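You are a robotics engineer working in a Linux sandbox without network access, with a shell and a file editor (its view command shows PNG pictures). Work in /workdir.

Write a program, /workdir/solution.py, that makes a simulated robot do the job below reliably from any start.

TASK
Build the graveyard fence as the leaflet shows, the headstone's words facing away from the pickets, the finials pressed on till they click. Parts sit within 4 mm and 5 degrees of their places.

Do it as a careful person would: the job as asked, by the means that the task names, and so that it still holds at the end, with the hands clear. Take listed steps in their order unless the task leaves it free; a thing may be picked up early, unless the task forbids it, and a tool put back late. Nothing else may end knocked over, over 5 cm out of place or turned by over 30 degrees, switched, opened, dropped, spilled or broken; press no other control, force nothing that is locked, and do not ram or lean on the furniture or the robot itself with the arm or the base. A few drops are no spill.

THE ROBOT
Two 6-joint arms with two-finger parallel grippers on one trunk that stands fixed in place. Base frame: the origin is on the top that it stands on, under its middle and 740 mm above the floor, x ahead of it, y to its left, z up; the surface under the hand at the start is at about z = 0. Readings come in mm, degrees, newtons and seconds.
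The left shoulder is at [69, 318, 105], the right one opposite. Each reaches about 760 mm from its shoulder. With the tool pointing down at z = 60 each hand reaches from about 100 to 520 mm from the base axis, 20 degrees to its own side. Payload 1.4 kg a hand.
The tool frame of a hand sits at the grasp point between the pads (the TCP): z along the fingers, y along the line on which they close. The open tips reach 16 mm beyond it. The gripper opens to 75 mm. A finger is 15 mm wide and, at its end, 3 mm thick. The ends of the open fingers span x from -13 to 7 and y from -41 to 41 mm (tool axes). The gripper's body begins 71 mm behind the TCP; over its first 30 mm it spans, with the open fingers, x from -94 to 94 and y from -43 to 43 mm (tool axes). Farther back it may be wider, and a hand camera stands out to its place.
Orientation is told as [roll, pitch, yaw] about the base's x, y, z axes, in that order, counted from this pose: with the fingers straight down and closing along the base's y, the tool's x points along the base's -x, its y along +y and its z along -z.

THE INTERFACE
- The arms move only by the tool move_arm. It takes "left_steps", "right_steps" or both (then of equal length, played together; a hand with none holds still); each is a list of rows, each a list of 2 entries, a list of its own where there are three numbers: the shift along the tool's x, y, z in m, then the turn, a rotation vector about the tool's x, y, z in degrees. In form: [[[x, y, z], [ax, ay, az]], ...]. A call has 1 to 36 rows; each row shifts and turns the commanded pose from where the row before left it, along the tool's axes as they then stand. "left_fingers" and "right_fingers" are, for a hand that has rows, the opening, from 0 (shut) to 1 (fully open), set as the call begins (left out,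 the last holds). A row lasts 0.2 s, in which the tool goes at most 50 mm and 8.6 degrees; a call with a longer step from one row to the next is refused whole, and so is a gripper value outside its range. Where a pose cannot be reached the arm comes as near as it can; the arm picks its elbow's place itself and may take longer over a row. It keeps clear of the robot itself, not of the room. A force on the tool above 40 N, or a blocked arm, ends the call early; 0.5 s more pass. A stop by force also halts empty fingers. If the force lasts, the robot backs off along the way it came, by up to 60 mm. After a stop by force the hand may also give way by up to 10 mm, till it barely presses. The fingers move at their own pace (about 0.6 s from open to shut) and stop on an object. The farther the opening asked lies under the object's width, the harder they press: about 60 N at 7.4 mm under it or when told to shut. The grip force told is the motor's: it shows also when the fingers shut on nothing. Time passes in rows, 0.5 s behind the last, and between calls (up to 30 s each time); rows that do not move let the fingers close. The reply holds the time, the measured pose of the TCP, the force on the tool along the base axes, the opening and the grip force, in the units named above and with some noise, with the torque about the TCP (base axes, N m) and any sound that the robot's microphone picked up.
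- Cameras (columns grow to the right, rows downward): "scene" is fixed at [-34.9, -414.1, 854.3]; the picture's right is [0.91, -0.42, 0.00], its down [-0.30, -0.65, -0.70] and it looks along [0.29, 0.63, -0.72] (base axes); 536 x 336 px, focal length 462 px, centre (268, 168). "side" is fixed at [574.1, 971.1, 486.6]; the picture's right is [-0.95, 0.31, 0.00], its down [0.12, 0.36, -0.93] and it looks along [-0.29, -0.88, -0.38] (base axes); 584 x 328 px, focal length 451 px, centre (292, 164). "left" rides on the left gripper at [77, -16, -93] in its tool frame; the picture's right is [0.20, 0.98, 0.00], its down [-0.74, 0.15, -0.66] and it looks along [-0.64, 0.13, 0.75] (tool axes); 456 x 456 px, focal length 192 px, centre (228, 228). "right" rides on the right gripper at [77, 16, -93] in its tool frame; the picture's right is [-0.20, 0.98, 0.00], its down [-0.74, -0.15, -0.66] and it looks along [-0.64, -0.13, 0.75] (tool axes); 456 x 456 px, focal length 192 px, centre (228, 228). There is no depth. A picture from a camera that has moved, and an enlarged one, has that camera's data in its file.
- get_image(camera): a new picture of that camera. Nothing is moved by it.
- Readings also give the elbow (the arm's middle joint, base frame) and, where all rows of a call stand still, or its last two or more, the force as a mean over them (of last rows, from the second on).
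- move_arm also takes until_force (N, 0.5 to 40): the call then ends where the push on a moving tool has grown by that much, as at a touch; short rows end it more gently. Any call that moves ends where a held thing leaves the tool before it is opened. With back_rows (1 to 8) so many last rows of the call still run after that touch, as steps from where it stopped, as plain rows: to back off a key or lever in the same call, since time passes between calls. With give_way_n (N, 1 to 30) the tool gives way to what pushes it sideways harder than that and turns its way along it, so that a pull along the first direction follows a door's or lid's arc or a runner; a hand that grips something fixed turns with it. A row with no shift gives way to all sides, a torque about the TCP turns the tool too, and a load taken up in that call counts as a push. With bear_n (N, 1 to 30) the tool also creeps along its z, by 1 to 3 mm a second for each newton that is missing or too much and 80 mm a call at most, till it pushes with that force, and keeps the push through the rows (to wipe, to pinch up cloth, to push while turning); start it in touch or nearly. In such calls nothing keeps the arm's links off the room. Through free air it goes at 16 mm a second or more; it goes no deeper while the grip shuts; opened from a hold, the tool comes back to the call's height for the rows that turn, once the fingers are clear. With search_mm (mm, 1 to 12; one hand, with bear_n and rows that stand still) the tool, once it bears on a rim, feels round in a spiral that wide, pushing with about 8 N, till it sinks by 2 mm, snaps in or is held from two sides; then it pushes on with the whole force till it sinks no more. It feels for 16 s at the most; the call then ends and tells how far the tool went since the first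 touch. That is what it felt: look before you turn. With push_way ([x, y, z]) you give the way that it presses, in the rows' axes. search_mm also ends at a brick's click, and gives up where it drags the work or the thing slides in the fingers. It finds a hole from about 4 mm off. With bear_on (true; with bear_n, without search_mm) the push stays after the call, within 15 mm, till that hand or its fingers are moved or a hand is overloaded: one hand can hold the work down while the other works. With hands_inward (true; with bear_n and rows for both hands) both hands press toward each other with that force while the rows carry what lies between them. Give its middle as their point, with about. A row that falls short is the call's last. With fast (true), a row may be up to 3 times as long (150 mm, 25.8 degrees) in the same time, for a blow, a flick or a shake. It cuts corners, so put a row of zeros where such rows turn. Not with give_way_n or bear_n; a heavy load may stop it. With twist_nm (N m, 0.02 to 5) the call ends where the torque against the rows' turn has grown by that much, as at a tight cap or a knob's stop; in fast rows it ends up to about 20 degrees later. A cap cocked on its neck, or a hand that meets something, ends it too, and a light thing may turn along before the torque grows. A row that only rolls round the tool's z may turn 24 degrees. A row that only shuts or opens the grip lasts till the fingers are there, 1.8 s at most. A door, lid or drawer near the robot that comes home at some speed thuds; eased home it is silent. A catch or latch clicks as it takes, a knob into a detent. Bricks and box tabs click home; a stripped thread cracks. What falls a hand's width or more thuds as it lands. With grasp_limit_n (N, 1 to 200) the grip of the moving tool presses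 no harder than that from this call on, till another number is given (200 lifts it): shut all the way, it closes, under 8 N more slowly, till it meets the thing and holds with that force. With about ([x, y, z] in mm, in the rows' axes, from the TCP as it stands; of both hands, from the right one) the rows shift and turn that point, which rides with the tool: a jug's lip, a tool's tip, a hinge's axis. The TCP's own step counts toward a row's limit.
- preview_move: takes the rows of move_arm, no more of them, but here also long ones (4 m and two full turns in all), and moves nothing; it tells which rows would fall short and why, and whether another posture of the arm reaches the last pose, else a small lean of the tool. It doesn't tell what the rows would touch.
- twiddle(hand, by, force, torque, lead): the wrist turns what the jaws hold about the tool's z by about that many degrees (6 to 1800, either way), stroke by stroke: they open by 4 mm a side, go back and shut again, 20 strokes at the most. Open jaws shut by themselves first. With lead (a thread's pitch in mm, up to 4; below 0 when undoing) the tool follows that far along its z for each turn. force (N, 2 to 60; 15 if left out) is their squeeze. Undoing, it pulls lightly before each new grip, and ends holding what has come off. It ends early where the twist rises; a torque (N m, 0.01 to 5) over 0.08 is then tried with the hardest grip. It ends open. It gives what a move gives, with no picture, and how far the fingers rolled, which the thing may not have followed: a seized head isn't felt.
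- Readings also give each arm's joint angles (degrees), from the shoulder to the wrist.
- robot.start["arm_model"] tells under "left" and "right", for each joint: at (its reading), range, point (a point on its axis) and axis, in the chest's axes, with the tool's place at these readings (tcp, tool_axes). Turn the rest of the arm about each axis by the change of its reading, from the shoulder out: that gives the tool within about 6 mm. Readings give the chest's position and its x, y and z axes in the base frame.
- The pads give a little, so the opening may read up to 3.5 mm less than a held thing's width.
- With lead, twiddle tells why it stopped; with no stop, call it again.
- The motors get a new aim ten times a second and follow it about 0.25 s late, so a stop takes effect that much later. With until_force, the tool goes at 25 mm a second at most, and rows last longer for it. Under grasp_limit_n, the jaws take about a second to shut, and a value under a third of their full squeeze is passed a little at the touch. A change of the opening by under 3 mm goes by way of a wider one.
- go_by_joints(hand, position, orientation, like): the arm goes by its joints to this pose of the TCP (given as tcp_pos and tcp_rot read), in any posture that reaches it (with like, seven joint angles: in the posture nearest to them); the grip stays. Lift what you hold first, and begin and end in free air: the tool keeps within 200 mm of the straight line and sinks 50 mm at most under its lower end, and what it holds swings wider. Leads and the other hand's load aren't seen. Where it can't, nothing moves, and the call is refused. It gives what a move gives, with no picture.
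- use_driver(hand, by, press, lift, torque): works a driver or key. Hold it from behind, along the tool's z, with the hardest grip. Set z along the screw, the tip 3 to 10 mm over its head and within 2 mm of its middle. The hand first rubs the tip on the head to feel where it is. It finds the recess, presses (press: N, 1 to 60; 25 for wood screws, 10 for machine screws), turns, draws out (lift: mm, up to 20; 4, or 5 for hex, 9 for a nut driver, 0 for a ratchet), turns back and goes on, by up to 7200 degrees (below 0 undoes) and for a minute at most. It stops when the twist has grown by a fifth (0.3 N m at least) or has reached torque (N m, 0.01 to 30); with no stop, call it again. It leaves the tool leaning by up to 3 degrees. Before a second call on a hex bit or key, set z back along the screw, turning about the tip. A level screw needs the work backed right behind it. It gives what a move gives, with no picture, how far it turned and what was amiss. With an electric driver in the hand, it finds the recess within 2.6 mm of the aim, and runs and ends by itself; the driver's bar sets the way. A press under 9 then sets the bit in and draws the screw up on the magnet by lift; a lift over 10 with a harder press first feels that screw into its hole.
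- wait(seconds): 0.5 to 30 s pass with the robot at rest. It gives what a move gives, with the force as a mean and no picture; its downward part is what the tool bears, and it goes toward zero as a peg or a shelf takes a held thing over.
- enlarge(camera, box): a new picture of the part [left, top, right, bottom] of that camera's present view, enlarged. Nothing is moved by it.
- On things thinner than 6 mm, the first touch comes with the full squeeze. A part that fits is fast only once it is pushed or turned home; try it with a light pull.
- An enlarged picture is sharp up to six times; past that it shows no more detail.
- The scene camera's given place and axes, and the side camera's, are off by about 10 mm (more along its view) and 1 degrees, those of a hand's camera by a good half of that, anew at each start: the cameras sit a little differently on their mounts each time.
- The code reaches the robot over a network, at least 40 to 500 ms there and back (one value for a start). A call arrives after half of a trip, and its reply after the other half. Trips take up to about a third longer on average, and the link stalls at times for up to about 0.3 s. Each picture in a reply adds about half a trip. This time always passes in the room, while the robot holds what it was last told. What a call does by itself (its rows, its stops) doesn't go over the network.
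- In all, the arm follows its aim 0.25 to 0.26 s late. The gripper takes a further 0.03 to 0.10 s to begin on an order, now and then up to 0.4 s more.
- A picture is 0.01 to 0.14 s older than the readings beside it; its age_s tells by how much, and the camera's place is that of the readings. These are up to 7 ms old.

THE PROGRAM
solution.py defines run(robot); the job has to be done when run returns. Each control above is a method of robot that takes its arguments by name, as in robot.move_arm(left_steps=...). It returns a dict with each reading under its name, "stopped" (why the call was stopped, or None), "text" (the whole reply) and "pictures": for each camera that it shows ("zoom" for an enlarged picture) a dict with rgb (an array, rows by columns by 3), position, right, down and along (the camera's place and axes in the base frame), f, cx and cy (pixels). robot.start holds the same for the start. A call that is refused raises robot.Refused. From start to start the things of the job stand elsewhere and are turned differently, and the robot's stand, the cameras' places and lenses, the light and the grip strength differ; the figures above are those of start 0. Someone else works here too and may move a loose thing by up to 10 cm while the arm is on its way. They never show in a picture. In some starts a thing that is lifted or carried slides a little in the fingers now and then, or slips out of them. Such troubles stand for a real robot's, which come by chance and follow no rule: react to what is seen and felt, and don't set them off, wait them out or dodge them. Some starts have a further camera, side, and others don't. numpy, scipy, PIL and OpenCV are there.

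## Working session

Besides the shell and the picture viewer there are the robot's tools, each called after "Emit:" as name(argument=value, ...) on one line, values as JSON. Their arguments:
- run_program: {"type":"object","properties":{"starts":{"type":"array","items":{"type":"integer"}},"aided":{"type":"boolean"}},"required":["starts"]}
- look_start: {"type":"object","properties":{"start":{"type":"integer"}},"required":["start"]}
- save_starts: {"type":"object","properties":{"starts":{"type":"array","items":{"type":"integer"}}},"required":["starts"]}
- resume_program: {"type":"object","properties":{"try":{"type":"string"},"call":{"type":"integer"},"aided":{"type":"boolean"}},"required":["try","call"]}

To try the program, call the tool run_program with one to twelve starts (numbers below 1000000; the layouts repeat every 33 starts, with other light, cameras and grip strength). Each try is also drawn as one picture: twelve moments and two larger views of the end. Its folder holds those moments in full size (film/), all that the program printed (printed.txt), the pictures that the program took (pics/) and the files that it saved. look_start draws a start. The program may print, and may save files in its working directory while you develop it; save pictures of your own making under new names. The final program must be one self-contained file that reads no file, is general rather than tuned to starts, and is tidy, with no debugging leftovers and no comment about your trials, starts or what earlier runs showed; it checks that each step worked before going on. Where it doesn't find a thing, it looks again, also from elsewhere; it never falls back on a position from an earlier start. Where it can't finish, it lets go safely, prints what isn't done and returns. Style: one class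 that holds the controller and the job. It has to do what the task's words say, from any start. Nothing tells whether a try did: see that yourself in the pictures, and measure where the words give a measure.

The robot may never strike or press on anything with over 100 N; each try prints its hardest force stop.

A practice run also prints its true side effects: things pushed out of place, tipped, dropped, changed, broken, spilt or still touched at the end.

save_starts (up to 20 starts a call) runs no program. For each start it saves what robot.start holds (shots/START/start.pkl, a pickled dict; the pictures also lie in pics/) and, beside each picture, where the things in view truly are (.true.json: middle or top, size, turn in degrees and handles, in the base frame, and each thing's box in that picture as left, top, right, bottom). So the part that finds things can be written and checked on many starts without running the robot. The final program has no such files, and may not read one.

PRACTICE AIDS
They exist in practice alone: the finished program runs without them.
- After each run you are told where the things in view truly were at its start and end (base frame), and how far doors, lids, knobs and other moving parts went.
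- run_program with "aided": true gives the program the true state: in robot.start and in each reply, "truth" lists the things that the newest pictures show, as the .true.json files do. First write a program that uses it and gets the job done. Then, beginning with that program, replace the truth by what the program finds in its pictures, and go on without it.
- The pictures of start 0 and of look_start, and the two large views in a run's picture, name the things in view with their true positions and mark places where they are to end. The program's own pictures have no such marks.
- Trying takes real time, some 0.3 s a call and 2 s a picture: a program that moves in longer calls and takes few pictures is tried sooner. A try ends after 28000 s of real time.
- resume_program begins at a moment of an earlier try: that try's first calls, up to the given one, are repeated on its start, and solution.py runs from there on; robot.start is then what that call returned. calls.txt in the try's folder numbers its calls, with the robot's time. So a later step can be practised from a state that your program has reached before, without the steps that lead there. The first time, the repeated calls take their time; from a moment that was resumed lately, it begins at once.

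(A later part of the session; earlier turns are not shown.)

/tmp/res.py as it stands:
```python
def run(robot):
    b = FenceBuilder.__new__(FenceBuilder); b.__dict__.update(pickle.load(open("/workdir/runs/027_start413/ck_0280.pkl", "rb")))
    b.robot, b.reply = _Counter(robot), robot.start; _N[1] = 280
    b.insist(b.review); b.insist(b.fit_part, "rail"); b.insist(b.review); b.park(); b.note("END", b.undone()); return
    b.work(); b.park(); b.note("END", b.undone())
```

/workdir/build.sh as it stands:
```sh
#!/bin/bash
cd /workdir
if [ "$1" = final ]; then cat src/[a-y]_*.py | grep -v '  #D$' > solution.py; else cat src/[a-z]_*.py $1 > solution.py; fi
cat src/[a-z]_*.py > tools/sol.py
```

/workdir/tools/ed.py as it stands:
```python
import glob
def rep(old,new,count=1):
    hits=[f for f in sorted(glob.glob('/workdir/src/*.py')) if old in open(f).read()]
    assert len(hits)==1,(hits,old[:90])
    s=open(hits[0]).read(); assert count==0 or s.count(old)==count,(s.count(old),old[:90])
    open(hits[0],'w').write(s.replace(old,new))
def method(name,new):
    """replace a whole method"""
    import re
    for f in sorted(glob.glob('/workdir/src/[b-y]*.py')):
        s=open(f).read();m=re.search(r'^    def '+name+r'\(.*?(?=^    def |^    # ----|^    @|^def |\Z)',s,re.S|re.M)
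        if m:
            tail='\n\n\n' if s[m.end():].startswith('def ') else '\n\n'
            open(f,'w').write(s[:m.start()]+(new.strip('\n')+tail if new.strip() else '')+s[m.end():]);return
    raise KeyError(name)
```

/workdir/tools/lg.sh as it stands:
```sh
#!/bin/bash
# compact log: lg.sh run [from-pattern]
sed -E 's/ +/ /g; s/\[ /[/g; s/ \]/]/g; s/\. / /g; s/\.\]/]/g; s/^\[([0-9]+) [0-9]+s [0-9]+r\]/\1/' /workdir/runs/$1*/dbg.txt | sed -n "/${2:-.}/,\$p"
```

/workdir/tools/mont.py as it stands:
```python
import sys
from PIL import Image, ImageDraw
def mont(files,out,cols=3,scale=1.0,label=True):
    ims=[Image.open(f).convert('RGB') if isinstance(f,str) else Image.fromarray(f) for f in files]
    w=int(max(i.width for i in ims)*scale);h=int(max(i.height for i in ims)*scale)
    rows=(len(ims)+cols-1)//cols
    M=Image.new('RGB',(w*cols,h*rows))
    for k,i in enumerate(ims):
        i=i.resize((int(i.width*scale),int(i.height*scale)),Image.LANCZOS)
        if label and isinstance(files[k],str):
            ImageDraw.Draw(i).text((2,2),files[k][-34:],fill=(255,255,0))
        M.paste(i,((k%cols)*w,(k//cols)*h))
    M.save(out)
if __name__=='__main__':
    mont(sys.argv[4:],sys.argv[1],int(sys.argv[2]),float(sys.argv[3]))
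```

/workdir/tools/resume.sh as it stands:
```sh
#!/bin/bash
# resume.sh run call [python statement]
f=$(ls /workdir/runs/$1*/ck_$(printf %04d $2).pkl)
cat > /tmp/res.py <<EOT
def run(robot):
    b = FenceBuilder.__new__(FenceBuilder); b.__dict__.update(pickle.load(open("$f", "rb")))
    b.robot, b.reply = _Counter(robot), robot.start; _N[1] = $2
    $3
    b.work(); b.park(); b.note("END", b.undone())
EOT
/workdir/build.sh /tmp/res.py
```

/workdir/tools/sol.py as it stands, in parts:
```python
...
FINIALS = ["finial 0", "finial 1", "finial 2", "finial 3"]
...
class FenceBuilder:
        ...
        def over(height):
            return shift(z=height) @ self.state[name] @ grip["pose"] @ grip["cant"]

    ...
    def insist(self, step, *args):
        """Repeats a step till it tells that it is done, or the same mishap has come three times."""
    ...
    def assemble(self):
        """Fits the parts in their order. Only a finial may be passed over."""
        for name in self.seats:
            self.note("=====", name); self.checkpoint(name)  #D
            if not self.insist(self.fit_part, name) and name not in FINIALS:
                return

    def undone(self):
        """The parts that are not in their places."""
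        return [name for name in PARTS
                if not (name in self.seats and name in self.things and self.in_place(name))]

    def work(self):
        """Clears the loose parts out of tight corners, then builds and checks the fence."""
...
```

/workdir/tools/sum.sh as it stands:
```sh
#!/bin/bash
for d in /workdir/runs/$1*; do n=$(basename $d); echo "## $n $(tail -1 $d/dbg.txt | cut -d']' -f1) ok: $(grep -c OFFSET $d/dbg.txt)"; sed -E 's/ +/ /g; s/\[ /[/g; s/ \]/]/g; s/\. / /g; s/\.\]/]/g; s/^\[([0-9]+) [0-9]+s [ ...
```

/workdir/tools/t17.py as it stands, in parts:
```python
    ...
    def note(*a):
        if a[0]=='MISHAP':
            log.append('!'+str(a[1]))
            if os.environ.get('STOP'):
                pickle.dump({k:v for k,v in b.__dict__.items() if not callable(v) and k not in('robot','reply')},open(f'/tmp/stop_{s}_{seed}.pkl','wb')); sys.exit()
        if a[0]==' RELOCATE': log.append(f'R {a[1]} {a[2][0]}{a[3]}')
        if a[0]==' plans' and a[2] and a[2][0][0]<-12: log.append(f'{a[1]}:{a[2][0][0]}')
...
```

```bash
cd /workdir && tools/lg.sh 031 | grep -v -E "OFFSET|settle" | cut -c1-230 | head -70
```

```text
280 travel [47.3 -26.7 103.3 81.1 103.7 22.2] 1
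284 look [1] ['left'] base:0.87/333 block:0.99/158 finial0:0.91/65 finial1:1.00/17 holder:0.97/93
284 look [2] ['left'] base:0.88/342 block:0.99/158 finial0:0.94/64 finial1:1.00/16 holder:0.97/94 rail:0.77/206 short0:1.00/43 short1:1.00/42 stone:0.92/88 tall0:1.00/57 tall1:0.90/61
284 MEND rail 0.77 206 0.37 211 [2.4 0.3 -0 0 -0 -2.2]
284 MEND rail 0.77 206 0.98 225 [-0.1 -59.9 -0.1 0 -0 -0.1]
284 MENDED rail
284 MISHAP rail is not where it was 74.9 [169.2 149.1 232.5]
285 travel [43.3 -22.9 107.6 75.5 101.3 20.7] 1
289 look [3] ['left'] base:0.89/359 block:0.99/157 finial0:0.92/76 finial1:0.92/26 holder:0.94/110 rail:0.98/235
289 look [4] ['left'] base:0.90/381 block:0.99/157 finial0:0.91/78 finial1:0.92/26 holder:0.94/111 rail:0.98/235 short0:1.00/46 short1:1.00/65 stone:0.93/91 tall0:1.00/47 tall1:1.00/64
289 travel [-135 33.6 30.2 76.4 90 -0] 1
293 look [5] ['left'] 
295 look [6, 7, 8] ['left', 'scene', 'side'] base:0.94/713 block:1.00/239 finial1:0.95/132 finial3:0.99/153 holder:0.89/201 rail:0.98/455 short0:0.97/71 short1:0.97/112 stone:0.97/209 tall0:0.99/90 tall1:0.99/89 finial0:0.99/67 fi
295 plans rail [(5, np.float64(6.6)), (3, np.float64(5.0)), (1, np.float64(0.8)), (0, np.float64(6.6))]
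295 travel [25 -7.8 99.4 82.2 63.8 -63.6] 8
299 look [9] ['left'] base:0.77/140 finial0:1.00/37 finial1:0.91/35 finial2:0.94/31 finial3:0.93/45 holder:0.87/46 short0:0.45/20 short1:0.91/11 stone:0.97/79 tall0:1.00/16 tall1:1.00/22
301 look [10, 11, 12] ['left', 'scene', 'side'] base:0.88/488 finial0:1.00/139 finial1:0.97/110 finial2:0.94/31 finial3:0.98/152 holder:0.94/125 rail:0.96/596 short0:0.84/89 short1:0.94/104 stone:0.94/266 tall0:0.99/92 tall1:0.99/
305 look [13] ['left'] base:0.82/140 finial0:0.98/41 finial2:0.88/32 finial3:0.96/45 short0:0.93/14 stone:0.97/86 tall0:1.00/11 tall1:1.00/22
305 look [14] ['left'] base:0.82/141 finial0:0.98/41 finial2:0.87/31 finial3:0.96/45 rail:0.84/122 short0:0.93/14 stone:0.97/86 tall0:1.00/11 tall1:1.00/21
305 grasp rail [235.2 166.5 110.2 -0.6 0.1 179.6] err [-0.5 0.4 -1.1 0.5 0.3 -0] [25.7 -9.2 112.8 70 64.4 -63.4]
310 look [15] ['left'] base:0.79/148 finial0:0.97/35 finial2:0.94/31 short0:0.80/15 short1:1.00/17 stone:0.92/75 tall1:0.91/11
312 look [16, 17, 18] ['left', 'scene', 'side'] base:0.80/148 finial0:0.97/66 finial2:0.86/29 rail:0.95/591 short0:0.93/97 short1:1.00/59 stone:0.91/75 block:1.00/53 tall0:1.00/37 tall1:1.00/54 finial1:0.96/27 holder:0.94/71
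312 inhand [0.5 -0.1 1 -0.1 -0.2 -0.3] 30.8
312 travel [36.6 -0.7 85 84.5 67.5 -51.6] 1
315 look [19] ['left'] base:0.77/88 finial0:0.91/44 finial2:0.97/34 finial3:0.91/11 short1:1.00/11 stone:0.98/66 tall1:1.00/13
315 look [20] ['left'] base:0.78/89 finial0:0.91/44 finial2:0.94/35 finial3:0.91/11 rail:0.87/175 short1:1.00/11 stone:0.98/66 tall1:1.00/13
315 line 10.3 [-0.3 -0.9 88.9 -0.3 0 -0.2] inhand [0.5 -0.1 1 -0.1 -0.2 -0.3]
320 look [21] ['left'] base:0.83/100 finial0:0.96/45 finial2:0.97/34 finial3:0.90/20 stone:1.00/78
322 look [22, 23, 24] ['left', 'scene', 'side'] base:0.86/126 finial0:0.93/46 finial2:0.97/34 finial3:0.96/54 rail:0.96/634 stone:1.00/76 block:1.00/93 short0:0.96/89 short1:0.99/67 tall0:0.94/62 tall1:0.95/83 holder:0.96/51
322 line 0.7 [-0.4 -0.3 71.9 -0.4 0 0.2] inhand [0.5 -0 1 -0.1 -0.2 -0.3]
324 lower 56 [-0.1 -0.6 55.3 -0.6 -0.5 -0] [0.5, -0.6, 0.6] 30.8
326 lower 26 [0.4 -0.9 25.6 -0.4 -0.4 -0.1] [1.2, -1.0, 0.4] 30.8
328 lower -4 [0.2 0.4 0.2 -0 -0.1 -0] [0.8, -0.3, 2.5] 30.8
332 look [25] ['left'] base:0.85/82 finial0:1.00/44 finial1:0.91/44 finial2:0.97/33 finial3:0.95/55 holder:0.94/100 short1:1.00/15 stone:0.95/63 tall0:1.00/23 tall1:0.96/28
334 look [26, 27, 28] ['left', 'scene', 'side'] base:0.95/357 finial0:0.99/154 finial1:0.94/165 finial2:0.97/33 finial3:0.97/262 holder:0.96/184 rail:0.96/509 short1:0.98/99 stone:0.92/283 tall0:0.99/122 tall1:0.98/127 block:0.99/
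334 travel [36.2 -12.8 94.1 81.1 93.8 7.8] 1
338 look [29] ['left'] base:0.87/304 block:1.00/86 finial0:0.97/69 finial3:0.70/27 holder:1.00/19
338 look [30] ['left'] base:0.88/326 block:1.00/86 finial0:0.96/69 finial3:0.78/27 holder:1.00/19 rail:0.98/204 short0:0.95/39 short1:1.00/35 stone:0.93/82 tall0:0.98/56 tall1:0.97/59
338 travel [-135 33.6 30.2 76.4 90 -0] 1
342 look [31] ['left'] 
344 look [32, 33, 34] ['left', 'scene', 'side'] base:0.95/708 block:1.00/239 finial1:0.97/141 finial3:0.97/147 holder:0.89/196 rail:0.97/398 short0:0.98/81 short1:0.97/79 stone:0.96/214 tall0:1.00/91 tall1:1.00/92 finial0:0.99/70 
344 END ['finial 0', 'finial 1', 'finial 2', 'finial 3']
```

```bash
cd /workdir && cat > /tmp/e3.py <<'EOF'
import sys; sys.path.insert(0,'/workdir/tools')
from ed import *
method('assemble','''    def assemble(self, names):
        """Fits these parts in their order and looks the fence over. Tells whether all sit well.
        Only a finial may be passed over."""
        for name in names:
            self.note("=====", name); self.checkpoint(name)  #D
            if not self.insist(self.fit_part, name) and name not in FINIALS:
                break
        self.insist(self.review)
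        return not set(names) & set(self.undone())
''')
method('work','''    def work(self):
        """Clears the loose parts out of tight corners, then builds the fence. The finials go on
        only when all that they lock in has been checked."""
        for name in FINIALS + ["rail"]:
            self.insist(self.make_handy, name)
        for stage in ([name for name in self.seats if name not in FINIALS], list(self.seats)):
            if not any(self.assemble(stage) for _ in range(3)):
                return
''')
EOF
python3 /tmp/e3.py; ./build.sh; grep -h " words " runs/0*/dbg.txt | sed -E 's/.*words //; s/\[ ?//; s/\]//' | awk '{print $1, $2, $NF}' | sort -k3 -n | uniq -c | awk '{printf "%s %s %s x%s; ", $2,$3,$4,$1}'
```

```text
scene -0.5 0.2 x1; scene -0.5 0.23 x1; scene 0.5 0.23 x1; scene 0.6 0.23 x2; scene -0.5 0.24 x1; scene -0.6 0.24 x1; scene -0.7 0.24 x1; scene 0.5 0.24 x2; scene -0.5 0.25 x2; scene -0.4 0.26 x1; scene -0.5 0.26 x2; scene -0.6 0.27 x1; scene -0.6 0.28 x1; scene 0.5 0.28 x1; scene 0.6 0.28 x1; scene -0.7 0.29 x1; scene 0.6 0.29 x1; scene -0.4 0.3 x1; scene 0.3 0.3 x1; scene 0.5 0.3 x1; side -0.5 0.3 x1; scene -0.5 0.31 x1; scene -0.5 0.32 x1; scene -0.6 0.32 x1; scene -0.5 0.33 x1; scene -0.9 0.33 x1; scene 0.4 0.33 x1; scene -0.4 0.34 x1; scene 0.7 0.34 x1; scene 0.4 0.35 x2; scene 0.6 0.35 x1; scene -0.3 0.36 x1; scene -0.5 0.36 x1; scene -0.9 0.36 x1; scene -0.4 0.38 x1; scene -0.5 0.39 x1; scene -0.5 0.4 x1; scene -0.4 0.42 x1; scene 0.4 0.42 x1; scene -0.4 0.43 x1; scene -0.5 0.43 x1; scene -0.6 0.43 x1; scene -0.4 0.45 x1; scene -0.4 0.47 x1; scene 0.4 0.47 x1; scene -0.4 0.48 x1; scene 0.5 0.49 x1; side -0.7 0.51 x1; scene -0.4 0.6 x1; scene 0.4 0.6 x1; scene -0.2 0.61 x1; scene -0.3 0.61 x1; side -0.3 0.62 x1; scene -0.5 0.66 x1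; scene 0.4 0.66 x1; side 0.4 0.66 x1; side 0.6 0.71 x1; left -0.5 0.74 x1; scene -0.7 0.95 x1; scene -0.8 0.97 x2; scene -0.7 0.98 x1; 
```

```bash
cd /workdir && tools/lg.sh 027_start401 | grep "=====" | head -4; C=$(tools/lg.sh 027_start401 | grep "=====" | sed -n 3p | cut -d' ' -f1); echo $C; tools/resume.sh 027_start401 $C 'n=list(b.seats)[2]; b.take(n,b.plans(n,b.seat(n),32)); b.lift(); b.bring(b.seat(n),32); b.reconsider(); print(b.insist(b.empty_hand), b.middle(n)); print(b.insist(b.fit_part, n)); b.reconsider(); b.calibrate_arm(); b.inspect([n]); b.note("END", b.undone()); return'
```

```text
33 ===== stone
71 ===== tall 1
109 ===== tall 0
149 ===== short 1
109
```

Emit:
resume_program(try="027_start401", call=109)

```text
start 401: the program ran to its end; ended at 353 s after 102 calls; force stops 0; side effects: none; picture: runs/032_start401/film.png
truly, at the start (base frame, mm): short picket middle [222.0, 453.0, 74.0], turned -90.0 degrees; tall picket middle [278.0, 453.0, 89.0], turned -90.0 degrees; tall picket middle [278.0, 397.0, 89.0], turned -90.0 degrees; short picket middle [222.0, 397.0, 74.0], turned -90.0 degrees; fence cross rail middle [398.0, 358.0, 6.0], turned 96.0 degrees; small headstone middle [330.0, 15.0, 44.0], turned -90.0 degrees; finial middle [541.0, 64.0, 24.0], turned 0.0 degrees; finial middle [132.0, 43.0, 24.0], turned 30.0 degrees; finial middle [321.0, 260.0, 24.0], turned 99.0 degrees; finial middle [130.0, 187.0, 24.0], turned -141.0 degrees; bat body middle [257.0, -335.0, 42.0], turned -180.0 degrees; bat leaflet middle [614.0, -335.0, 133.0], turned -90.0 degrees; bat head middle [312.0, -123.0, 25.0], turned -150.0 degrees; right bat wing middle [234.0, -176.0, 8.0], turned 180.0 degrees
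truly, at the end (base frame, mm): short picket middle [222.0, 453.0, 74.0], turned -90.0 degrees; tall picket middle [256.0, 250.0, 95.0], turned -113.0 degrees; tall picket middle [256.0, 190.0, 95.0], turned -157.0 degrees; short picket middle [222.0, 397.0, 74.0], turned -90.0 degrees; fence cross rail middle [398.0, 358.0, 6.0], turned 96.0 degrees; small headstone middle [216.0, 220.0, 50.0], turned -90.0 degrees; finial middle [541.0, 64.0, 24.0], turned 0.0 degrees; finial middle [132.0, 43.0, 24.0], turned 30.0 degrees; finial middle [321.0, 260.0, 24.0], turned 99.0 degrees; finial middle [130.0, 187.0, 24.0], turned -141.0 degrees; bat body middle [257.0, -335.0, 42.0], turned -180.0 degrees
True [278.2 386.4  88.6]
True
```

```bash
cd /workdir && tools/lg.sh 032 | grep -v -E "OFFSET|settle|look" | cut -c1-200 | head -60
```

```text
109 plans tall 0 [(20, np.float64(1.0)), (20, np.float64(1.0)), (19, np.float64(1.0)), (19, np.float64(1.0))]
109 travel [-39.2 -24.9 114 53.3 83.9 -7.4] 7
120 grasp tall 0 [278.2 442.5 5.7 -0.3 0.3 -5.4] err [0.9 1 1.1 -0.1 -0.1 -0.2] [-40.8 -25.8 127.2 41.9 80.2 -12.5]
127 inhand [-0.4 0.3 -1.5 0.1 0.4 -1] 14.7
127 travel [23.1 -37.4 118.4 63.2 102.1 19.1] 2
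130 travel [-23 -32.8 119.8 54.2 93.3 5.3] 2
133 line 10.8 [-1.2 -0.3 52.8 0.3 0.2 0.2] inhand [-0.9 0.2 -1.5 -0.3 1 -1.1]
140 line 1.4 [-1 0.1 34.3 0.1 -0.3 -1.3] inhand [-0.7 0.3 -1.6 0.3 0.4 -0.2]
142 lower -2 [0.6 -0.2 0.5 -0.2 -0.3 -0.5] [0.5, -1.1, 2.8] 14.7
148 travel [46.8 9.6 86.7 79.8 87.6 -36.5] 5
151 travel [11 -2.1 92.5 82.3 102 70.9] 1
154 travel [12.5 -12.1 104 81.5 82.9 -53.8] 1
157 plans tall 0 [(20, np.float64(1.0)), (20, np.float64(1.0)), (20, np.float64(1.0)), (19, np.float64(1.0))]
157 travel [-24.1 -30.9 116.8 56.3 91.9 4.2] 3
166 grasp tall 0 [278.3 386.4 6.2 -0.1 0.3 -2.8] err [-0.3 1.1 -1.9 -0.2 -0.4 0.1] [-24.9 -33.7 130.5 45.4 90.7 2.4]
173 inhand [0.8 0.3 1.5 0.3 0.8 -1.3] 14.7
173 travel [23.5 -37.5 117.9 63.7 102.6 19.2] 2
176 line 13.1 [3.5 3.4 57.2 0.1 -0.6 -0.1] inhand [0.5 0.3 1.6 0.1 1.1 -1.3]
183 line 1.0 [-0.5 -0 38.3 0.4 -0.6 -0.2] inhand [1.1 0.3 1.1 -0 0.3 -1.1]
185 lower 21 [0 -0.3 23.1 0.1 -0.1 -0] [0.1, -0.9, 0.8] 14.7
187 lower -4 [0.2 -0.9 0 0 -0.4 0] [-1.3, -0.5, 2.5] 14.7
193 travel [66.3 -0.8 83.7 82.7 98.7 43.2] 4
196 travel [-18.3 -14.7 107.2 82.5 92 57] 2
199 travel [8.1 3.2 93.4 81 89 85.8] 2
202 travel [18.6 -28.9 109.3 82.2 94 20.7] 2
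206 travel [-85 36.5 32.1 61.6 90 0] 1
211 END ['short 0', 'short 1', 'rail', 'finial 0', 'finial 1', 'finial 2', 'finial 3']
```

```bash
cd /workdir && ./build.sh && cat > tools/chk.py <<'EOF'
"""overlay of first/last film frames + end-of-run review shares"""
import sys,glob,re
from PIL import Image
from mont import mont
import numpy as np
ims=[]
for d in sorted(glob.glob(f'/workdir/runs/{sys.argv[1]}_*')):
    fs=sorted(glob.glob(d+'/film/*'))
    a,b=Image.open(fs[0]).convert('L'),Image.open(fs[11] if len(fs)>11 else fs[-1]).convert('L')
    ims.append(np.array(Image.merge('RGB',(a,b,b)).resize((400,250))))
mont(ims,'/workdir/v/overlay.png',4)
EOF
ls runs/027_start413/film; sed -i 's/MISHAP|WIDE|RELOCATE/MISHAP|MENDED|RELOCATE/; s/|END|/| END |/' tools/sum.sh; cat tools/sum.sh | tail -1 | cut -c200-420
```

```text
00_0s.png
01_26s.png
02_72s.png
03_102s.png
04_151s.png
05_191s.png
06_275s.png
07_341s.png
08_482s.png
09_598s.png
10_782s.png
11_840s.png
^\[([0-9]+) [0-9]+s [0-9]+r\]/\1/' $d/dbg.txt | grep -E "MISHAP|MENDED|RELOCATE|!!| END |SLID|DROP|PLAN|TRUTH scene" | grep -v "{'heard': 'snap'}" | cut -c1-${2:-170} | head -${3:-14}; done
```

Emit:
run_program(starts=[413,430,431,433,436,437,439,443,446,447,449,452])

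```text
start 413: the program ran to its end; ended at 783 s after 498 calls; force stops 0; side effects: none; picture: runs/033_start413/film.png
truly, at the start (base frame, mm): short picket middle [222.0, 353.0, 74.0], turned -90.0 degrees; tall picket middle [278.0, 353.0, 89.0], turned -90.0 degrees; tall picket middle [278.0, 297.0, 89.0], turned -81.0 degrees; short picket middle [222.0, 297.0, 74.0], turned -90.0 degrees; fence cross rail middle [140.0, 234.0, 6.0], turned 90.0 degrees; small headstone middle [330.0, -85.0, 44.0], turned -90.0 degrees; finial middle [75.0, -158.0, 24.0], turned -39.0 degrees; finial middle [333.0, -6.0, 24.0], turned -134.0 degrees; finial middle [162.0, -32.0, 24.0], turned 108.0 degrees; finial middle [398.0, 66.0, 24.0], turned -5.0 degrees; bat head middle [312.0, -223.0, 25.0], turned -150.0 degrees; fence leaflet middle [561.0, 182.0, 133.0], turned -96.0 degrees; right bat wing middle [234.0, -277.0, 8.0], turned 180.0 degrees; bat body middle [257.0, -435.0, 42.0], turned 180.0 degrees; bat leaflet middle [614.0, -435.0, 133.0], turned -90.0 degrees
truly, at the end (base frame, mm): short picket middle [256.0, 210.0, 80.0], turned -162.0 degrees; tall picket middle [256.0, 150.0, 95.0], turned -134.0 degrees; tall picket middle [256.0, 90.0, 95.0], turned -131.0 degrees; short picket middle [256.0, 30.0, 80.0], turned -150.0 degrees; fence cross rail middle [257.0, 119.0, 116.0], turned -90.0 degrees; small headstone middle [216.0, 120.0, 50.0], turned -89.0 degrees; finial middle [256.0, 90.0, 187.0], turned -8.0 degrees; finial middle [256.0, 30.0, 157.0], turned -102.0 degrees; finial middle [256.0, 210.0, 157.0], turned 140.0 degrees; finial middle [256.0, 150.0, 187.0], turned -1.0 degrees
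The fence is built.

start 430: the program ran to its end; ended at 827 s after 485 calls; force stops 0; side effects: none; picture: runs/033_start430/film.png
truly, at the start (base frame, mm): short picket middle [222.0, 453.0, 74.0], turned -90.0 degrees; tall picket middle [278.0, 453.0, 89.0], turned -90.0 degrees; tall picket middle [278.0, 397.0, 89.0], turned -90.0 degrees; short picket middle [222.0, 397.0, 74.0], turned -90.0 degrees; fence cross rail middle [400.0, 384.0, 6.0], turned -78.0 degrees; small headstone middle [330.0, 15.0, 44.0], turned -90.0 degrees; finial middle [209.0, 31.0, 24.0], turned 125.0 degrees; finial middle [84.0, 150.0, 24.0], turned -74.0 degrees; finial middle [147.0, 6.0, 24.0], turned 159.0 degrees; finial middle [344.0, 182.0, 24.0], turned 67.0 degrees; bat body middle [257.0, -335.0, 42.0], turned -180.0 degrees; bat leaflet middle [614.0, -335.0, 133.0], turned -90.0 degrees; bat head middle [312.0, -123.0, 25.0], turned -150.0 degrees
truly, at the end (base frame, mm): short picket middle [256.0, 310.0, 80.0], turned -153.0 degrees; tall picket middle [256.0, 250.0, 95.0], turned -135.0 degrees; tall picket middle [256.0, 190.0, 95.0], turned -141.0 degrees; short picket middle [256.0, 130.0, 80.0], turned -162.0 degrees; fence cross rail middle [256.0, 220.0, 116.0], turned 90.0 degrees; small headstone middle [216.0, 220.0, 50.0], turned -90.0 degrees; finial middle [256.0, 310.0, 157.0], turned -173.0 degrees; finial middle [256.0, 190.0, 187.0], turned -74.0 degrees; finial middle [256.0, 130.0, 157.0], turned -158.0 degrees; finial middle [256.0, 250.0, 187.0], turned 138.0 degrees; bat body middle [257.0, -335.0, 42.0], turned -180.0 degrees
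Setback: rail is not where it was
The fence is built.

start 431: the program ran to its end; ended at 655 s after 451 calls; force stops 0; side effects: none; picture: runs/033_start431/film.png
truly, at the start (base frame, mm): short picket middle [222.0, 353.0, 74.0], turned -90.0 degrees; tall picket middle [278.0, 353.0, 89.0], turned -90.0 degrees; tall picket middle [278.0, 298.0, 89.0], turned -81.0 degrees; short picket middle [222.0, 297.0, 74.0], turned -90.0 degrees; fence cross rail middle [377.0, 102.0, 6.0], turned -114.0 degrees; small headstone middle [330.0, -85.0, 44.0], turned -90.0 degrees; finial middle [410.0, -132.0, 24.0], turned -86.0 degrees; finial middle [159.0, 52.0, 24.0], turned -94.0 degrees; finial middle [150.0, 1.0, 24.0], turned -59.0 degrees; finial middle [419.0, -43.0, 24.0], turned 101.0 degrees; bat head middle [312.0, -223.0, 25.0], turned -150.0 degrees; fence leaflet middle [581.0, 237.0, 133.0], turned -96.0 degrees; right bat wing middle [234.0, -277.0, 8.0], turned 180.0 degrees; bat body middle [257.0, -435.0, 42.0], turned 180.0 degrees; bat leaflet middle [614.0, -435.0, 133.0], turned -90.0 degrees
truly, at the end (base frame, mm): short picket middle [256.0, 210.0, 80.0], turned -162.0 degrees; tall picket middle [256.0, 150.0, 95.0], turned -134.0 degrees; tall picket middle [256.0, 90.0, 95.0], turned -149.0 degrees; short picket middle [256.0, 30.0, 80.0], turned -162.0 degrees; fence cross rail middle [256.0, 120.0, 116.0], turned -90.0 degrees; small headstone middle [216.0, 120.0, 50.0], turned -90.0 degrees; finial middle [256.0, 210.0, 157.0], turned -57.0 degrees; finial middle [256.0, 150.0, 187.0], turned -95.0 degrees; finial middle [256.0, 30.0, 157.0], turned -62.0 degrees; finial middle [256.0, 90.0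, 187.0], turned 98.0 degrees
The fence is built.

start 433: the program ran to its end; ended at 686 s after 463 calls; force stops 0; side effects: none; picture: runs/033_start433/film.png
truly, at the start (base frame, mm): short picket middle [222.0, 453.0, 74.0], turned -90.0 degrees; tall picket middle [278.0, 453.0, 89.0], turned -90.0 degrees; tall picket middle [278.0, 397.0, 89.0], turned -90.0 degrees; short picket middle [222.0, 397.0, 74.0], turned -90.0 degrees; fence cross rail middle [365.0, 181.0, 6.0], turned 58.0 degrees; small headstone middle [330.0, 15.0, 44.0], turned -90.0 degrees; finial middle [136.0, 192.0, 24.0], turned -111.0 degrees; finial middle [384.0, -18.0, 24.0], turned -141.0 degrees; finial middle [143.0, 115.0, 24.0], turned -146.0 degrees; finial middle [113.0, 67.0, 24.0], turned -24.0 degrees; bat body middle [257.0, -335.0, 42.0], turned -180.0 degrees; bat leaflet middle [614.0, -335.0, 133.0], turned -90.0 degrees; bat head middle [312.0, -123.0, 25.0], turned -150.0 degrees; right bat wing middle [234.0, -176.0, 8.0], turned 180.0 degrees
truly, at the end (base frame, mm): short picket middle [256.0, 310.0, 80.0], turned -152.0 degrees; tall picket middle [256.0, 250.0, 95.0], turned -141.0 degrees; tall picket middle [256.0, 190.0, 95.0], turned -165.0 degrees; short picket middle [256.0, 130.0, 80.0], turned 176.0 degrees; fence cross rail middle [256.0, 220.0, 116.0], turned -90.0 degrees; small headstone middle [216.0, 220.0, 50.0], turned -90.0 degrees; finial middle [256.0, 310.0, 157.0], turned -89.0 degrees; finial middle [256.0, 130.0, 157.0], turned -180.0 degrees; finial middle [256.0, 250.0, 187.0], turned -128.0 degrees; finial middle [256.0, 190.0, 187.0], turned 65.0 degrees
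Setback: rail is not where it was
Setback: finial 1 has shifted in the hand
The fence is built.

start 436: the program ran to its end; ended at 737 s after 476 calls; force stops 0; side effects: none; picture: runs/033_start436/film.png
truly, at the start (base frame, mm): short picket middle [222.0, 353.0, 74.0], turned -90.0 degrees; tall picket middle [278.0, 353.0, 89.0], turned -90.0 degrees; tall picket middle [278.0, 297.0, 89.0], turned -81.0 degrees; short picket middle [222.0, 297.0, 74.0], turned -90.0 degrees; fence cross rail middle [376.0, 172.0, 6.0], turned 75.0 degrees; small headstone middle [330.0, -85.0, 44.0], turned -90.0 degrees; finial middle [221.0, -54.0, 24.0], turned -69.0 degrees; finial middle [36.0, 95.0, 24.0], turned -156.0 degrees; finial middle [75.0, -33.0, 24.0], turned 91.0 degrees; finial middle [85.0, 97.0, 24.0], turned 166.0 degrees; bat head middle [312.0, -223.0, 25.0], turned -150.0 degrees; right bat wing middle [234.0, -277.0, 8.0], turned 180.0 degrees; bat body middle [257.0, -435.0, 42.0], turned 180.0 degrees; bat leaflet middle [614.0, -435.0, 133.0], turned -90.0 degrees; fence leaflet middle [623.0, 83.0, 133.0], turned -90.0 degrees
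truly, at the end (base frame, mm): short picket middle [256.0, 210.0, 80.0], turned -160.0 degrees; tall picket middle [256.0, 150.0, 95.0], turned -152.0 degrees; tall picket middle [256.0, 90.0, 95.0], turned -130.0 degrees; short picket middle [256.0, 30.0, 80.0], turned -135.0 degrees; fence cross rail middle [256.0, 119.0, 116.0], turned 89.0 degrees; small headstone middle [216.0, 120.0, 50.0], turned -89.0 degrees; finial middle [256.0, 30.0, 157.0], turned -60.0 degrees; finial middle [256.0, 150.0, 187.0], turned -127.0 degrees; finial middle [256.0, 210.0, 157.0], turned -147.0 degrees; finial middle [256.0, 90.0, 187.0], turned -101.0 degrees
The fence is built.

start 437: the program ran to its end; ended at 702 s after 432 calls; force stops 0; side effects: none; picture: runs/033_start437/film.png
truly, at the start (base frame, mm): short picket middle [222.0, 453.0, 74.0], turned -90.0 degrees; tall picket middle [278.0, 453.0, 89.0], turned -90.0 degrees; tall picket middle [278.0, 397.0, 89.0], turned -90.0 degrees; short picket middle [222.0, 397.0, 74.0], turned -90.0 degrees; fence cross rail middle [367.0, 234.0, 6.0], turned 92.0 degrees; small headstone middle [330.0, 15.0, 44.0], turned -90.0 degrees; finial middle [44.0, 97.0, 24.0], turned 178.0 degrees; finial middle [105.0, -29.0, 24.0], turned -118.0 degrees; finial middle [137.0, 186.0, 24.0], turned 108.0 degrees; finial middle [205.0, -35.0, 24.0], turned -41.0 degrees; bat body middle [257.0, -335.0, 42.0], turned -180.0 degrees; bat leaflet middle [614.0, -335.0, 133.0], turned -90.0 degrees; bat head middle [312.0, -123.0, 25.0], turned -150.0 degrees; right bat wing middle [234.0, -176.0, 8.0], turned 180.0 degrees
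truly, at the end (base frame, mm): short picket middle [256.0, 310.0, 80.0], turned -147.0 degrees; tall picket middle [256.0, 250.0, 95.0], turned -153.0 degrees; tall picket middle [256.0, 190.0, 95.0], turned -127.0 degrees; short picket middle [256.0, 130.0, 80.0], turned -169.0 degrees; fence cross rail middle [256.0, 220.0, 116.0], turned 90.0 degrees; small headstone middle [216.0, 220.0, 50.0], turned -89.0 degrees; finial middle [256.0, 190.0, 187.0], turned -152.0 degrees; finial middle [256.0, 130.0, 157.0], turned -54.0 degrees; finial middle [256.0, 250.0, 187.0], turned -159.0 degrees; finial middle [256.0, 310.0, 157.0], turned 30.0 degrees
The fence is built.

start 439: the program ran to its end; ended at 849 s after 481 calls; force stops 0; side effects: none; picture: runs/033_start439/film.png
truly, at the start (base frame, mm): short picket middle [222.0, 353.0, 74.0], turned -90.0 degrees; tall picket middle [278.0, 353.0, 89.0], turned -90.0 degrees; tall picket middle [278.0, 297.0, 89.0], turned -81.0 degrees; short picket middle [222.0, 297.0, 74.0], turned -90.0 degrees; fence cross rail middle [329.0, 146.0, 6.0], turned -87.0 degrees; small headstone middle [330.0, -85.0, 44.0], turned -90.0 degrees; finial middle [400.0, 114.0, 24.0], turned -16.0 degrees; finial middle [87.0, -103.0, 24.0], turned -38.0 degrees; finial middle [134.0, 209.0, 24.0], turned 99.0 degrees; finial middle [419.0, -64.0, 24.0], turned 73.0 degrees; bat head middle [312.0, -223.0, 25.0], turned -150.0 degrees; right bat wing middle [234.0, -277.0, 8.0], turned 180.0 degrees; bat body middle [257.0, -435.0, 42.0], turned 180.0 degrees; bat leaflet middle [614.0, -435.0, 133.0], turned -90.0 degrees; fence leaflet middle [599.0, 42.0, 133.0], turned -93.0 degrees
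truly, at the end (base frame, mm): short picket middle [256.0, 210.0, 80.0], turned -166.0 degrees; tall picket middle [256.0, 150.0, 95.0], turned -133.0 degrees; tall picket middle [256.0, 90.0, 95.0], turned -141.0 degrees; short picket middle [256.0, 30.0, 80.0], turned -169.0 degrees; fence cross rail middle [256.0, 119.0, 116.0], turned -90.0 degrees; small headstone middle [216.0, 120.0, 50.0], turned -89.0 degrees; finial middle [256.0, 150.0, 187.0], turned -7.0 degrees; finial middle [256.0, 30.0, 157.0], turned -10.0 degrees; finial middle [256.0, 90.0, 187.0], turned 28.0 degrees; finial middle [256.0, 210.0, 157.0], turned 88.0 degrees; bat body middle [257.0, -435.0, 42.0], turned 180.0 degrees
The fence is built.

start 443: the program ran to its end; ended at 639 s after 426 calls; force stops 0; side effects: none; picture: runs/033_start443/film.png
truly, at the start (base frame, mm): short picket middle [222.0, 553.0, 74.0], turned -90.0 degrees; tall picket middle [278.0, 553.0, 89.0], turned -90.0 degrees; tall picket middle [278.0, 497.0, 89.0], turned -90.0 degrees; short picket middle [222.0, 497.0, 74.0], turned -90.0 degrees; fence cross rail middle [343.0, 345.0, 6.0], turned 79.0 degrees; small headstone middle [330.0, 115.0, 44.0], turned -90.0 degrees; finial middle [71.0, 101.0, 24.0], turned 39.0 degrees; finial middle [177.0, 450.0, 24.0], turned 91.0 degrees; finial middle [185.0, 145.0, 24.0], turned 178.0 degrees; finial middle [179.0, 45.0, 24.0], turned 124.0 degrees; bat body middle [257.0, -235.0, 42.0], turned -180.0 degrees; fence leaflet middle [540.0, 415.0, 133.0], turned -96.0 degrees; bat leaflet middle [614.0, -235.0, 133.0], turned -90.0 degrees; right bat wing middle [234.0, -76.0, 8.0], turned 180.0 degrees; bat head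 middle [312.0, -23.0, 25.0], turned -150.0 degrees
truly, at the end (base frame, mm): short picket middle [256.0, 230.0, 80.0], turned -154.0 degrees; tall picket middle [256.0, 290.0, 95.0], turned -150.0 degrees; tall picket middle [256.0, 350.0, 95.0], turned -132.0 degrees; short picket middle [256.0, 410.0, 80.0], turned -152.0 degrees; fence cross rail middle [256.0, 319.0, 116.0], turned 90.0 degrees; small headstone middle [216.0, 320.0, 50.0], turned -90.0 degrees; finial middle [256.0, 350.0, 187.0], turned 97.0 degrees; finial middle [256.0, 290.0, 187.0], turned 94.0 degrees; finial middle [256.0, 410.0, 157.0], turned -123.0 degrees; finial middle [256.0, 230.0, 157.0], turned 170.0 degrees
The fence is built.

start 446: the program ran to its end; ended at 753 s after 522 calls; force stops 0; side effects: none; picture: runs/033_start446/film.png
truly, at the start (base frame, mm): short picket middle [222.0, 353.0, 74.0], turned -90.0 degrees; tall picket middle [278.0, 353.0, 89.0], turned -90.0 degrees; tall picket middle [278.0, 297.0, 89.0], turned -81.0 degrees; short picket middle [222.0, 297.0, 74.0], turned -90.0 degrees; fence cross rail middle [140.0, 234.0, 6.0], turned 90.0 degrees; small headstone middle [330.0, -85.0, 44.0], turned -90.0 degrees; finial middle [75.0, -158.0, 24.0], turned -39.0 degrees; finial middle [333.0, -6.0, 24.0], turned -134.0 degrees; finial middle [162.0, -32.0, 24.0], turned 108.0 degrees; finial middle [398.0, 66.0, 24.0], turned -5.0 degrees; bat head middle [312.0, -223.0, 25.0], turned -150.0 degrees; fence leaflet middle [561.0, 182.0, 133.0], turned -96.0 degrees; right bat wing middle [234.0, -277.0, 8.0], turned 180.0 degrees; bat body middle [257.0, -435.0, 42.0], turned 180.0 degrees; bat leaflet middle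 [614.0, -435.0, 133.0], turned -90.0 degrees
truly, at the end (base frame, mm): short picket middle [256.0, 210.0, 80.0], turned -110.0 degrees; tall picket middle [256.0, 150.0, 95.0], turned -134.0 degrees; tall picket middle [256.0, 90.0, 95.0], turned -135.0 degrees; short picket middle [256.0, 30.0, 80.0], turned -150.0 degrees; fence cross rail middle [257.0, 119.0, 116.0], turned 90.0 degrees; small headstone middle [216.0, 120.0, 50.0], turned -90.0 degrees; finial middle [256.0, 210.0, 157.0], turned 46.0 degrees; finial middle [256.0, 90.0, 187.0], turned -75.0 degrees; finial middle [256.0, 30.0, 157.0], turned 102.0 degrees; finial middle [256.0, 150.0, 187.0], turned 22.0 degrees
Setback: there is no way to set rail down
The fence is built.

start 447: the program ran to its end; ended at 786 s after 472 calls; force stops 0; side effects: none; picture: runs/033_start447/film.png
truly, at the start (base frame, mm): short picket middle [222.0, 553.0, 74.0], turned -90.0 degrees; tall picket middle [278.0, 553.0, 89.0], turned -90.0 degrees; tall picket middle [278.0, 497.0, 89.0], turned -90.0 degrees; short picket middle [222.0, 497.0, 74.0], turned -90.0 degrees; fence cross rail middle [357.0, 343.0, 6.0], turned 102.0 degrees; small headstone middle [330.0, 115.0, 44.0], turned -90.0 degrees; finial middle [172.0, 175.0, 24.0], turned 5.0 degrees; finial middle [150.0, 233.0, 24.0], turned 3.0 degrees; finial middle [79.0, 126.0, 24.0], turned -65.0 degrees; finial middle [140.0, 424.0, 24.0], turned 86.0 degrees; fence leaflet middle [534.0, 388.0, 133.0], turned -91.0 degrees; bat body middle [257.0, -235.0, 42.0], turned -180.0 degrees; bat leaflet middle [614.0, -235.0, 133.0], turned -90.0 degrees; right bat wing middle [234.0, -76.0, 8.0], turned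 180.0 degrees; bat head middle [312.0, -23.0, 25.0], turned -150.0 degrees
truly, at the end (base frame, mm): short picket middle [256.0, 230.0, 80.0], turned -146.0 degrees; tall picket middle [256.0, 290.0, 95.0], turned -131.0 degrees; tall picket middle [256.0, 350.0, 95.0], turned -150.0 degrees; short picket middle [256.0, 410.0, 80.0], turned -126.0 degrees; fence cross rail middle [256.0, 321.0, 116.0], turned 90.0 degrees; small headstone middle [216.0, 320.0, 50.0], turned -90.0 degrees; finial middle [256.0, 230.0, 157.0], turned -22.0 degrees; finial middle [256.0, 410.0, 157.0], turned 33.0 degrees; finial middle [256.0, 350.0, 187.0], turned -3.0 degrees; finial middle [256.0, 290.0, 187.0], turned 103.0 degrees
Setback: rail is not where it was
The fence is built.

start 449: the program ran to its end; ended at 767 s after 499 calls; force stops 0; side effects: none; picture: runs/033_start449/film.png
truly, at the start (base frame, mm): short picket middle [222.0, 553.0, 74.0], turned -90.0 degrees; tall picket middle [278.0, 553.0, 89.0], turned -90.0 degrees; tall picket middle [278.0, 497.0, 89.0], turned -90.0 degrees; short picket middle [222.0, 497.0, 74.0], turned -90.0 degrees; fence cross rail middle [400.0, 345.0, 6.0], turned 52.0 degrees; small headstone middle [330.0, 115.0, 44.0], turned -90.0 degrees; finial middle [460.0, 170.0, 24.0], turned 151.0 degrees; finial middle [161.0, 265.0, 24.0], turned -60.0 degrees; finial middle [157.0, 31.0, 24.0], turned -20.0 degrees; finial middle [36.0, 115.0, 24.0], turned -52.0 degrees; bat body middle [257.0, -235.0, 42.0], turned -180.0 degrees; bat leaflet middle [614.0, -235.0, 133.0], turned -90.0 degrees; fence leaflet middle [625.0, 333.0, 133.0], turned -89.0 degrees; right bat wing middle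 [234.0, -76.0, 8.0], turned 180.0 degrees; bat head middle [312.0, -23.0, 25.0], turned -150.0 degrees
truly, at the end (base frame, mm): short picket middle [256.0, 230.0, 80.0], turned -152.0 degrees; tall picket middle [256.0, 290.0, 95.0], turned -171.0 degrees; tall picket middle [256.0, 350.0, 95.0], turned -110.0 degrees; short picket middle [256.0, 410.0, 80.0], turned -122.0 degrees; fence cross rail middle [256.0, 320.0, 116.0], turned 90.0 degrees; small headstone middle [216.0, 320.0, 50.0], turned -90.0 degrees; finial middle [256.0, 350.0, 187.0], turned -174.0 degrees; finial middle [256.0, 230.0, 157.0], turned -163.0 degrees; finial middle [256.0, 410.0, 157.0], turned 71.0 degrees; finial middle [256.0, 290.0, 187.0], turned 24.0 degrees
Setback: stopped in row 8 (left hand): the held thing left the tool; the commanded pose is now the measured one
The fence is built.

start 452: the program ran to its end; ended at 1058 s after 570 calls; force stops 0; side effects: none; picture: runs/033_start452/film.png
truly, at the start (base frame, mm): short picket middle [222.0, 553.0, 74.0], turned -90.0 degrees; tall picket middle [278.0, 553.0, 89.0], turned -90.0 degrees; tall picket middle [278.0, 497.0, 89.0], turned -90.0 degrees; short picket middle [222.0, 497.0, 74.0], turned -90.0 degrees; fence cross rail middle [391.0, 299.0, 6.0], turned 104.0 degrees; small headstone middle [330.0, 115.0, 44.0], turned -90.0 degrees; finial middle [252.0, 30.0, 24.0], turned -114.0 degrees; finial middle [111.0, 11.0, 24.0], turned -109.0 degrees; finial middle [27.0, 166.0, 24.0], turned -32.0 degrees; finial middle [158.0, 343.0, 24.0], turned 47.0 degrees; bat body middle [257.0, -235.0, 42.0], turned -180.0 degrees; fence leaflet middle [602.0, 318.0, 133.0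], turned -90.0 degrees; bat leaflet middle [614.0, -235.0, 133.0], turned -90.0 degrees; right bat wing middle [234.0, -76.0, 8.0], turned 180.0 degrees; bat head middle [312.0, -23.0, 25.0], turned -150.0 degrees
truly, at the end (base frame, mm): short picket middle [256.0, 230.0, 80.0], turned -144.0 degrees; tall picket middle [256.0, 290.0, 95.0], turned -167.0 degrees; tall picket middle [256.0, 350.0, 95.0], turned -148.0 degrees; short picket middle [256.0, 410.0, 80.0], turned -152.0 degrees; fence cross rail middle [256.0, 320.0, 116.0], turned -90.0 degrees; small headstone middle [216.0, 320.0, 50.0], turned -91.0 degrees; finial middle [256.0, 230.0, 157.0], turned -66.0 degrees; finial middle [256.0, 410.0, 157.0], turned 60.0 degrees; finial middle [256.0, 350.0, 187.0], turned 29.0 degrees; finial middle [256.0, 290.0, 187.0], turned 151.0 degrees
Setback: finial 3 is not held well
The fence is built.
```

```bash
cd /workdir; cp -r src src_v2; tools/sum.sh 033 130 14 | grep -v -E "'stopped'| END \[\]"; tools/py chk.py 033
```

```text
## 033_start413 [498 782s 1093r ok: 86
34 RELOCATE rail left 1 [340 200 0 0 0 -15]
373 MENDED rail
## 033_start430 [485 826s 1128r ok: 88
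32 RELOCATE finial 2 left 18 [100 80 0 -0 -0 -106.8]
278 MENDED rail
278 MISHAP rail is not where it was 57.6 [411.6 322.7 72.8]
284 MENDED rail
284 MISHAP rail is not where it was 57.6 [382.9 577.6 76.1]
451 MENDED rail
476 MENDED rail
## 033_start431 [451 655s 913r ok: 86
## 033_start433 [463 685s 1003r ok: 87
247 MENDED rail
247 MISHAP rail is not where it was 57.7 [327.1 178.1 71.7]
362 MISHAP finial 1 has shifted in the hand 21.8 [97.2 188.6 76.2]
421 MENDED rail
453 MENDED rail
## 033_start436 [476 736s 1028r ok: 86
430 MENDED rail
## 033_start437 [432 701s 977r ok: 86
## 033_start439 [481 847s 1132r ok: 86
33 RELOCATE finial 2 left 14 [140 80 0 0 0 -12.4]
## 033_start443 [426 638s 933r ok: 86
## 033_start446 [522 753s 1092r ok: 86
35 RELOCATE rail left 1 [40 100 0 0 0 -87.6]
56 MISHAP there is no way to set rail down 31.0 [137 150 68.2]
396 MENDED rail
477 MENDED rail
## 033_start447 [472 785s 1090r ok: 87
36 RELOCATE finial 0 left 16 [220 120 0 0 0 -48.7]
267 MISHAP rail is not where it was 57.7 [383.6 244.4 78]
## 033_start449 [499 767s 1125r ok: 86
39 RELOCATE finial 1 left 12 [160 120 0 0 0 -26.8]
70 RELOCATE rail left -4 [380 340 0 0 0 -24.8]
90 MISHAP stopped in row 8 (left hand): the held thing left the tool; the commanded pose is now the measured one 0.0 [377.1 341.7 
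## 033_start452 [570 1057s 1480r ok: 98
45 RELOCATE finial 3 left 9 [340 420 0 0 0 57.3]
71 MENDED rail
472 MISHAP finial 3 is not held well 12.2 [334.8 416.9 65.7]
488 RELOCATE finial 3 left -12 [360.1 302 13.5 74.6 74.3 -66]
```

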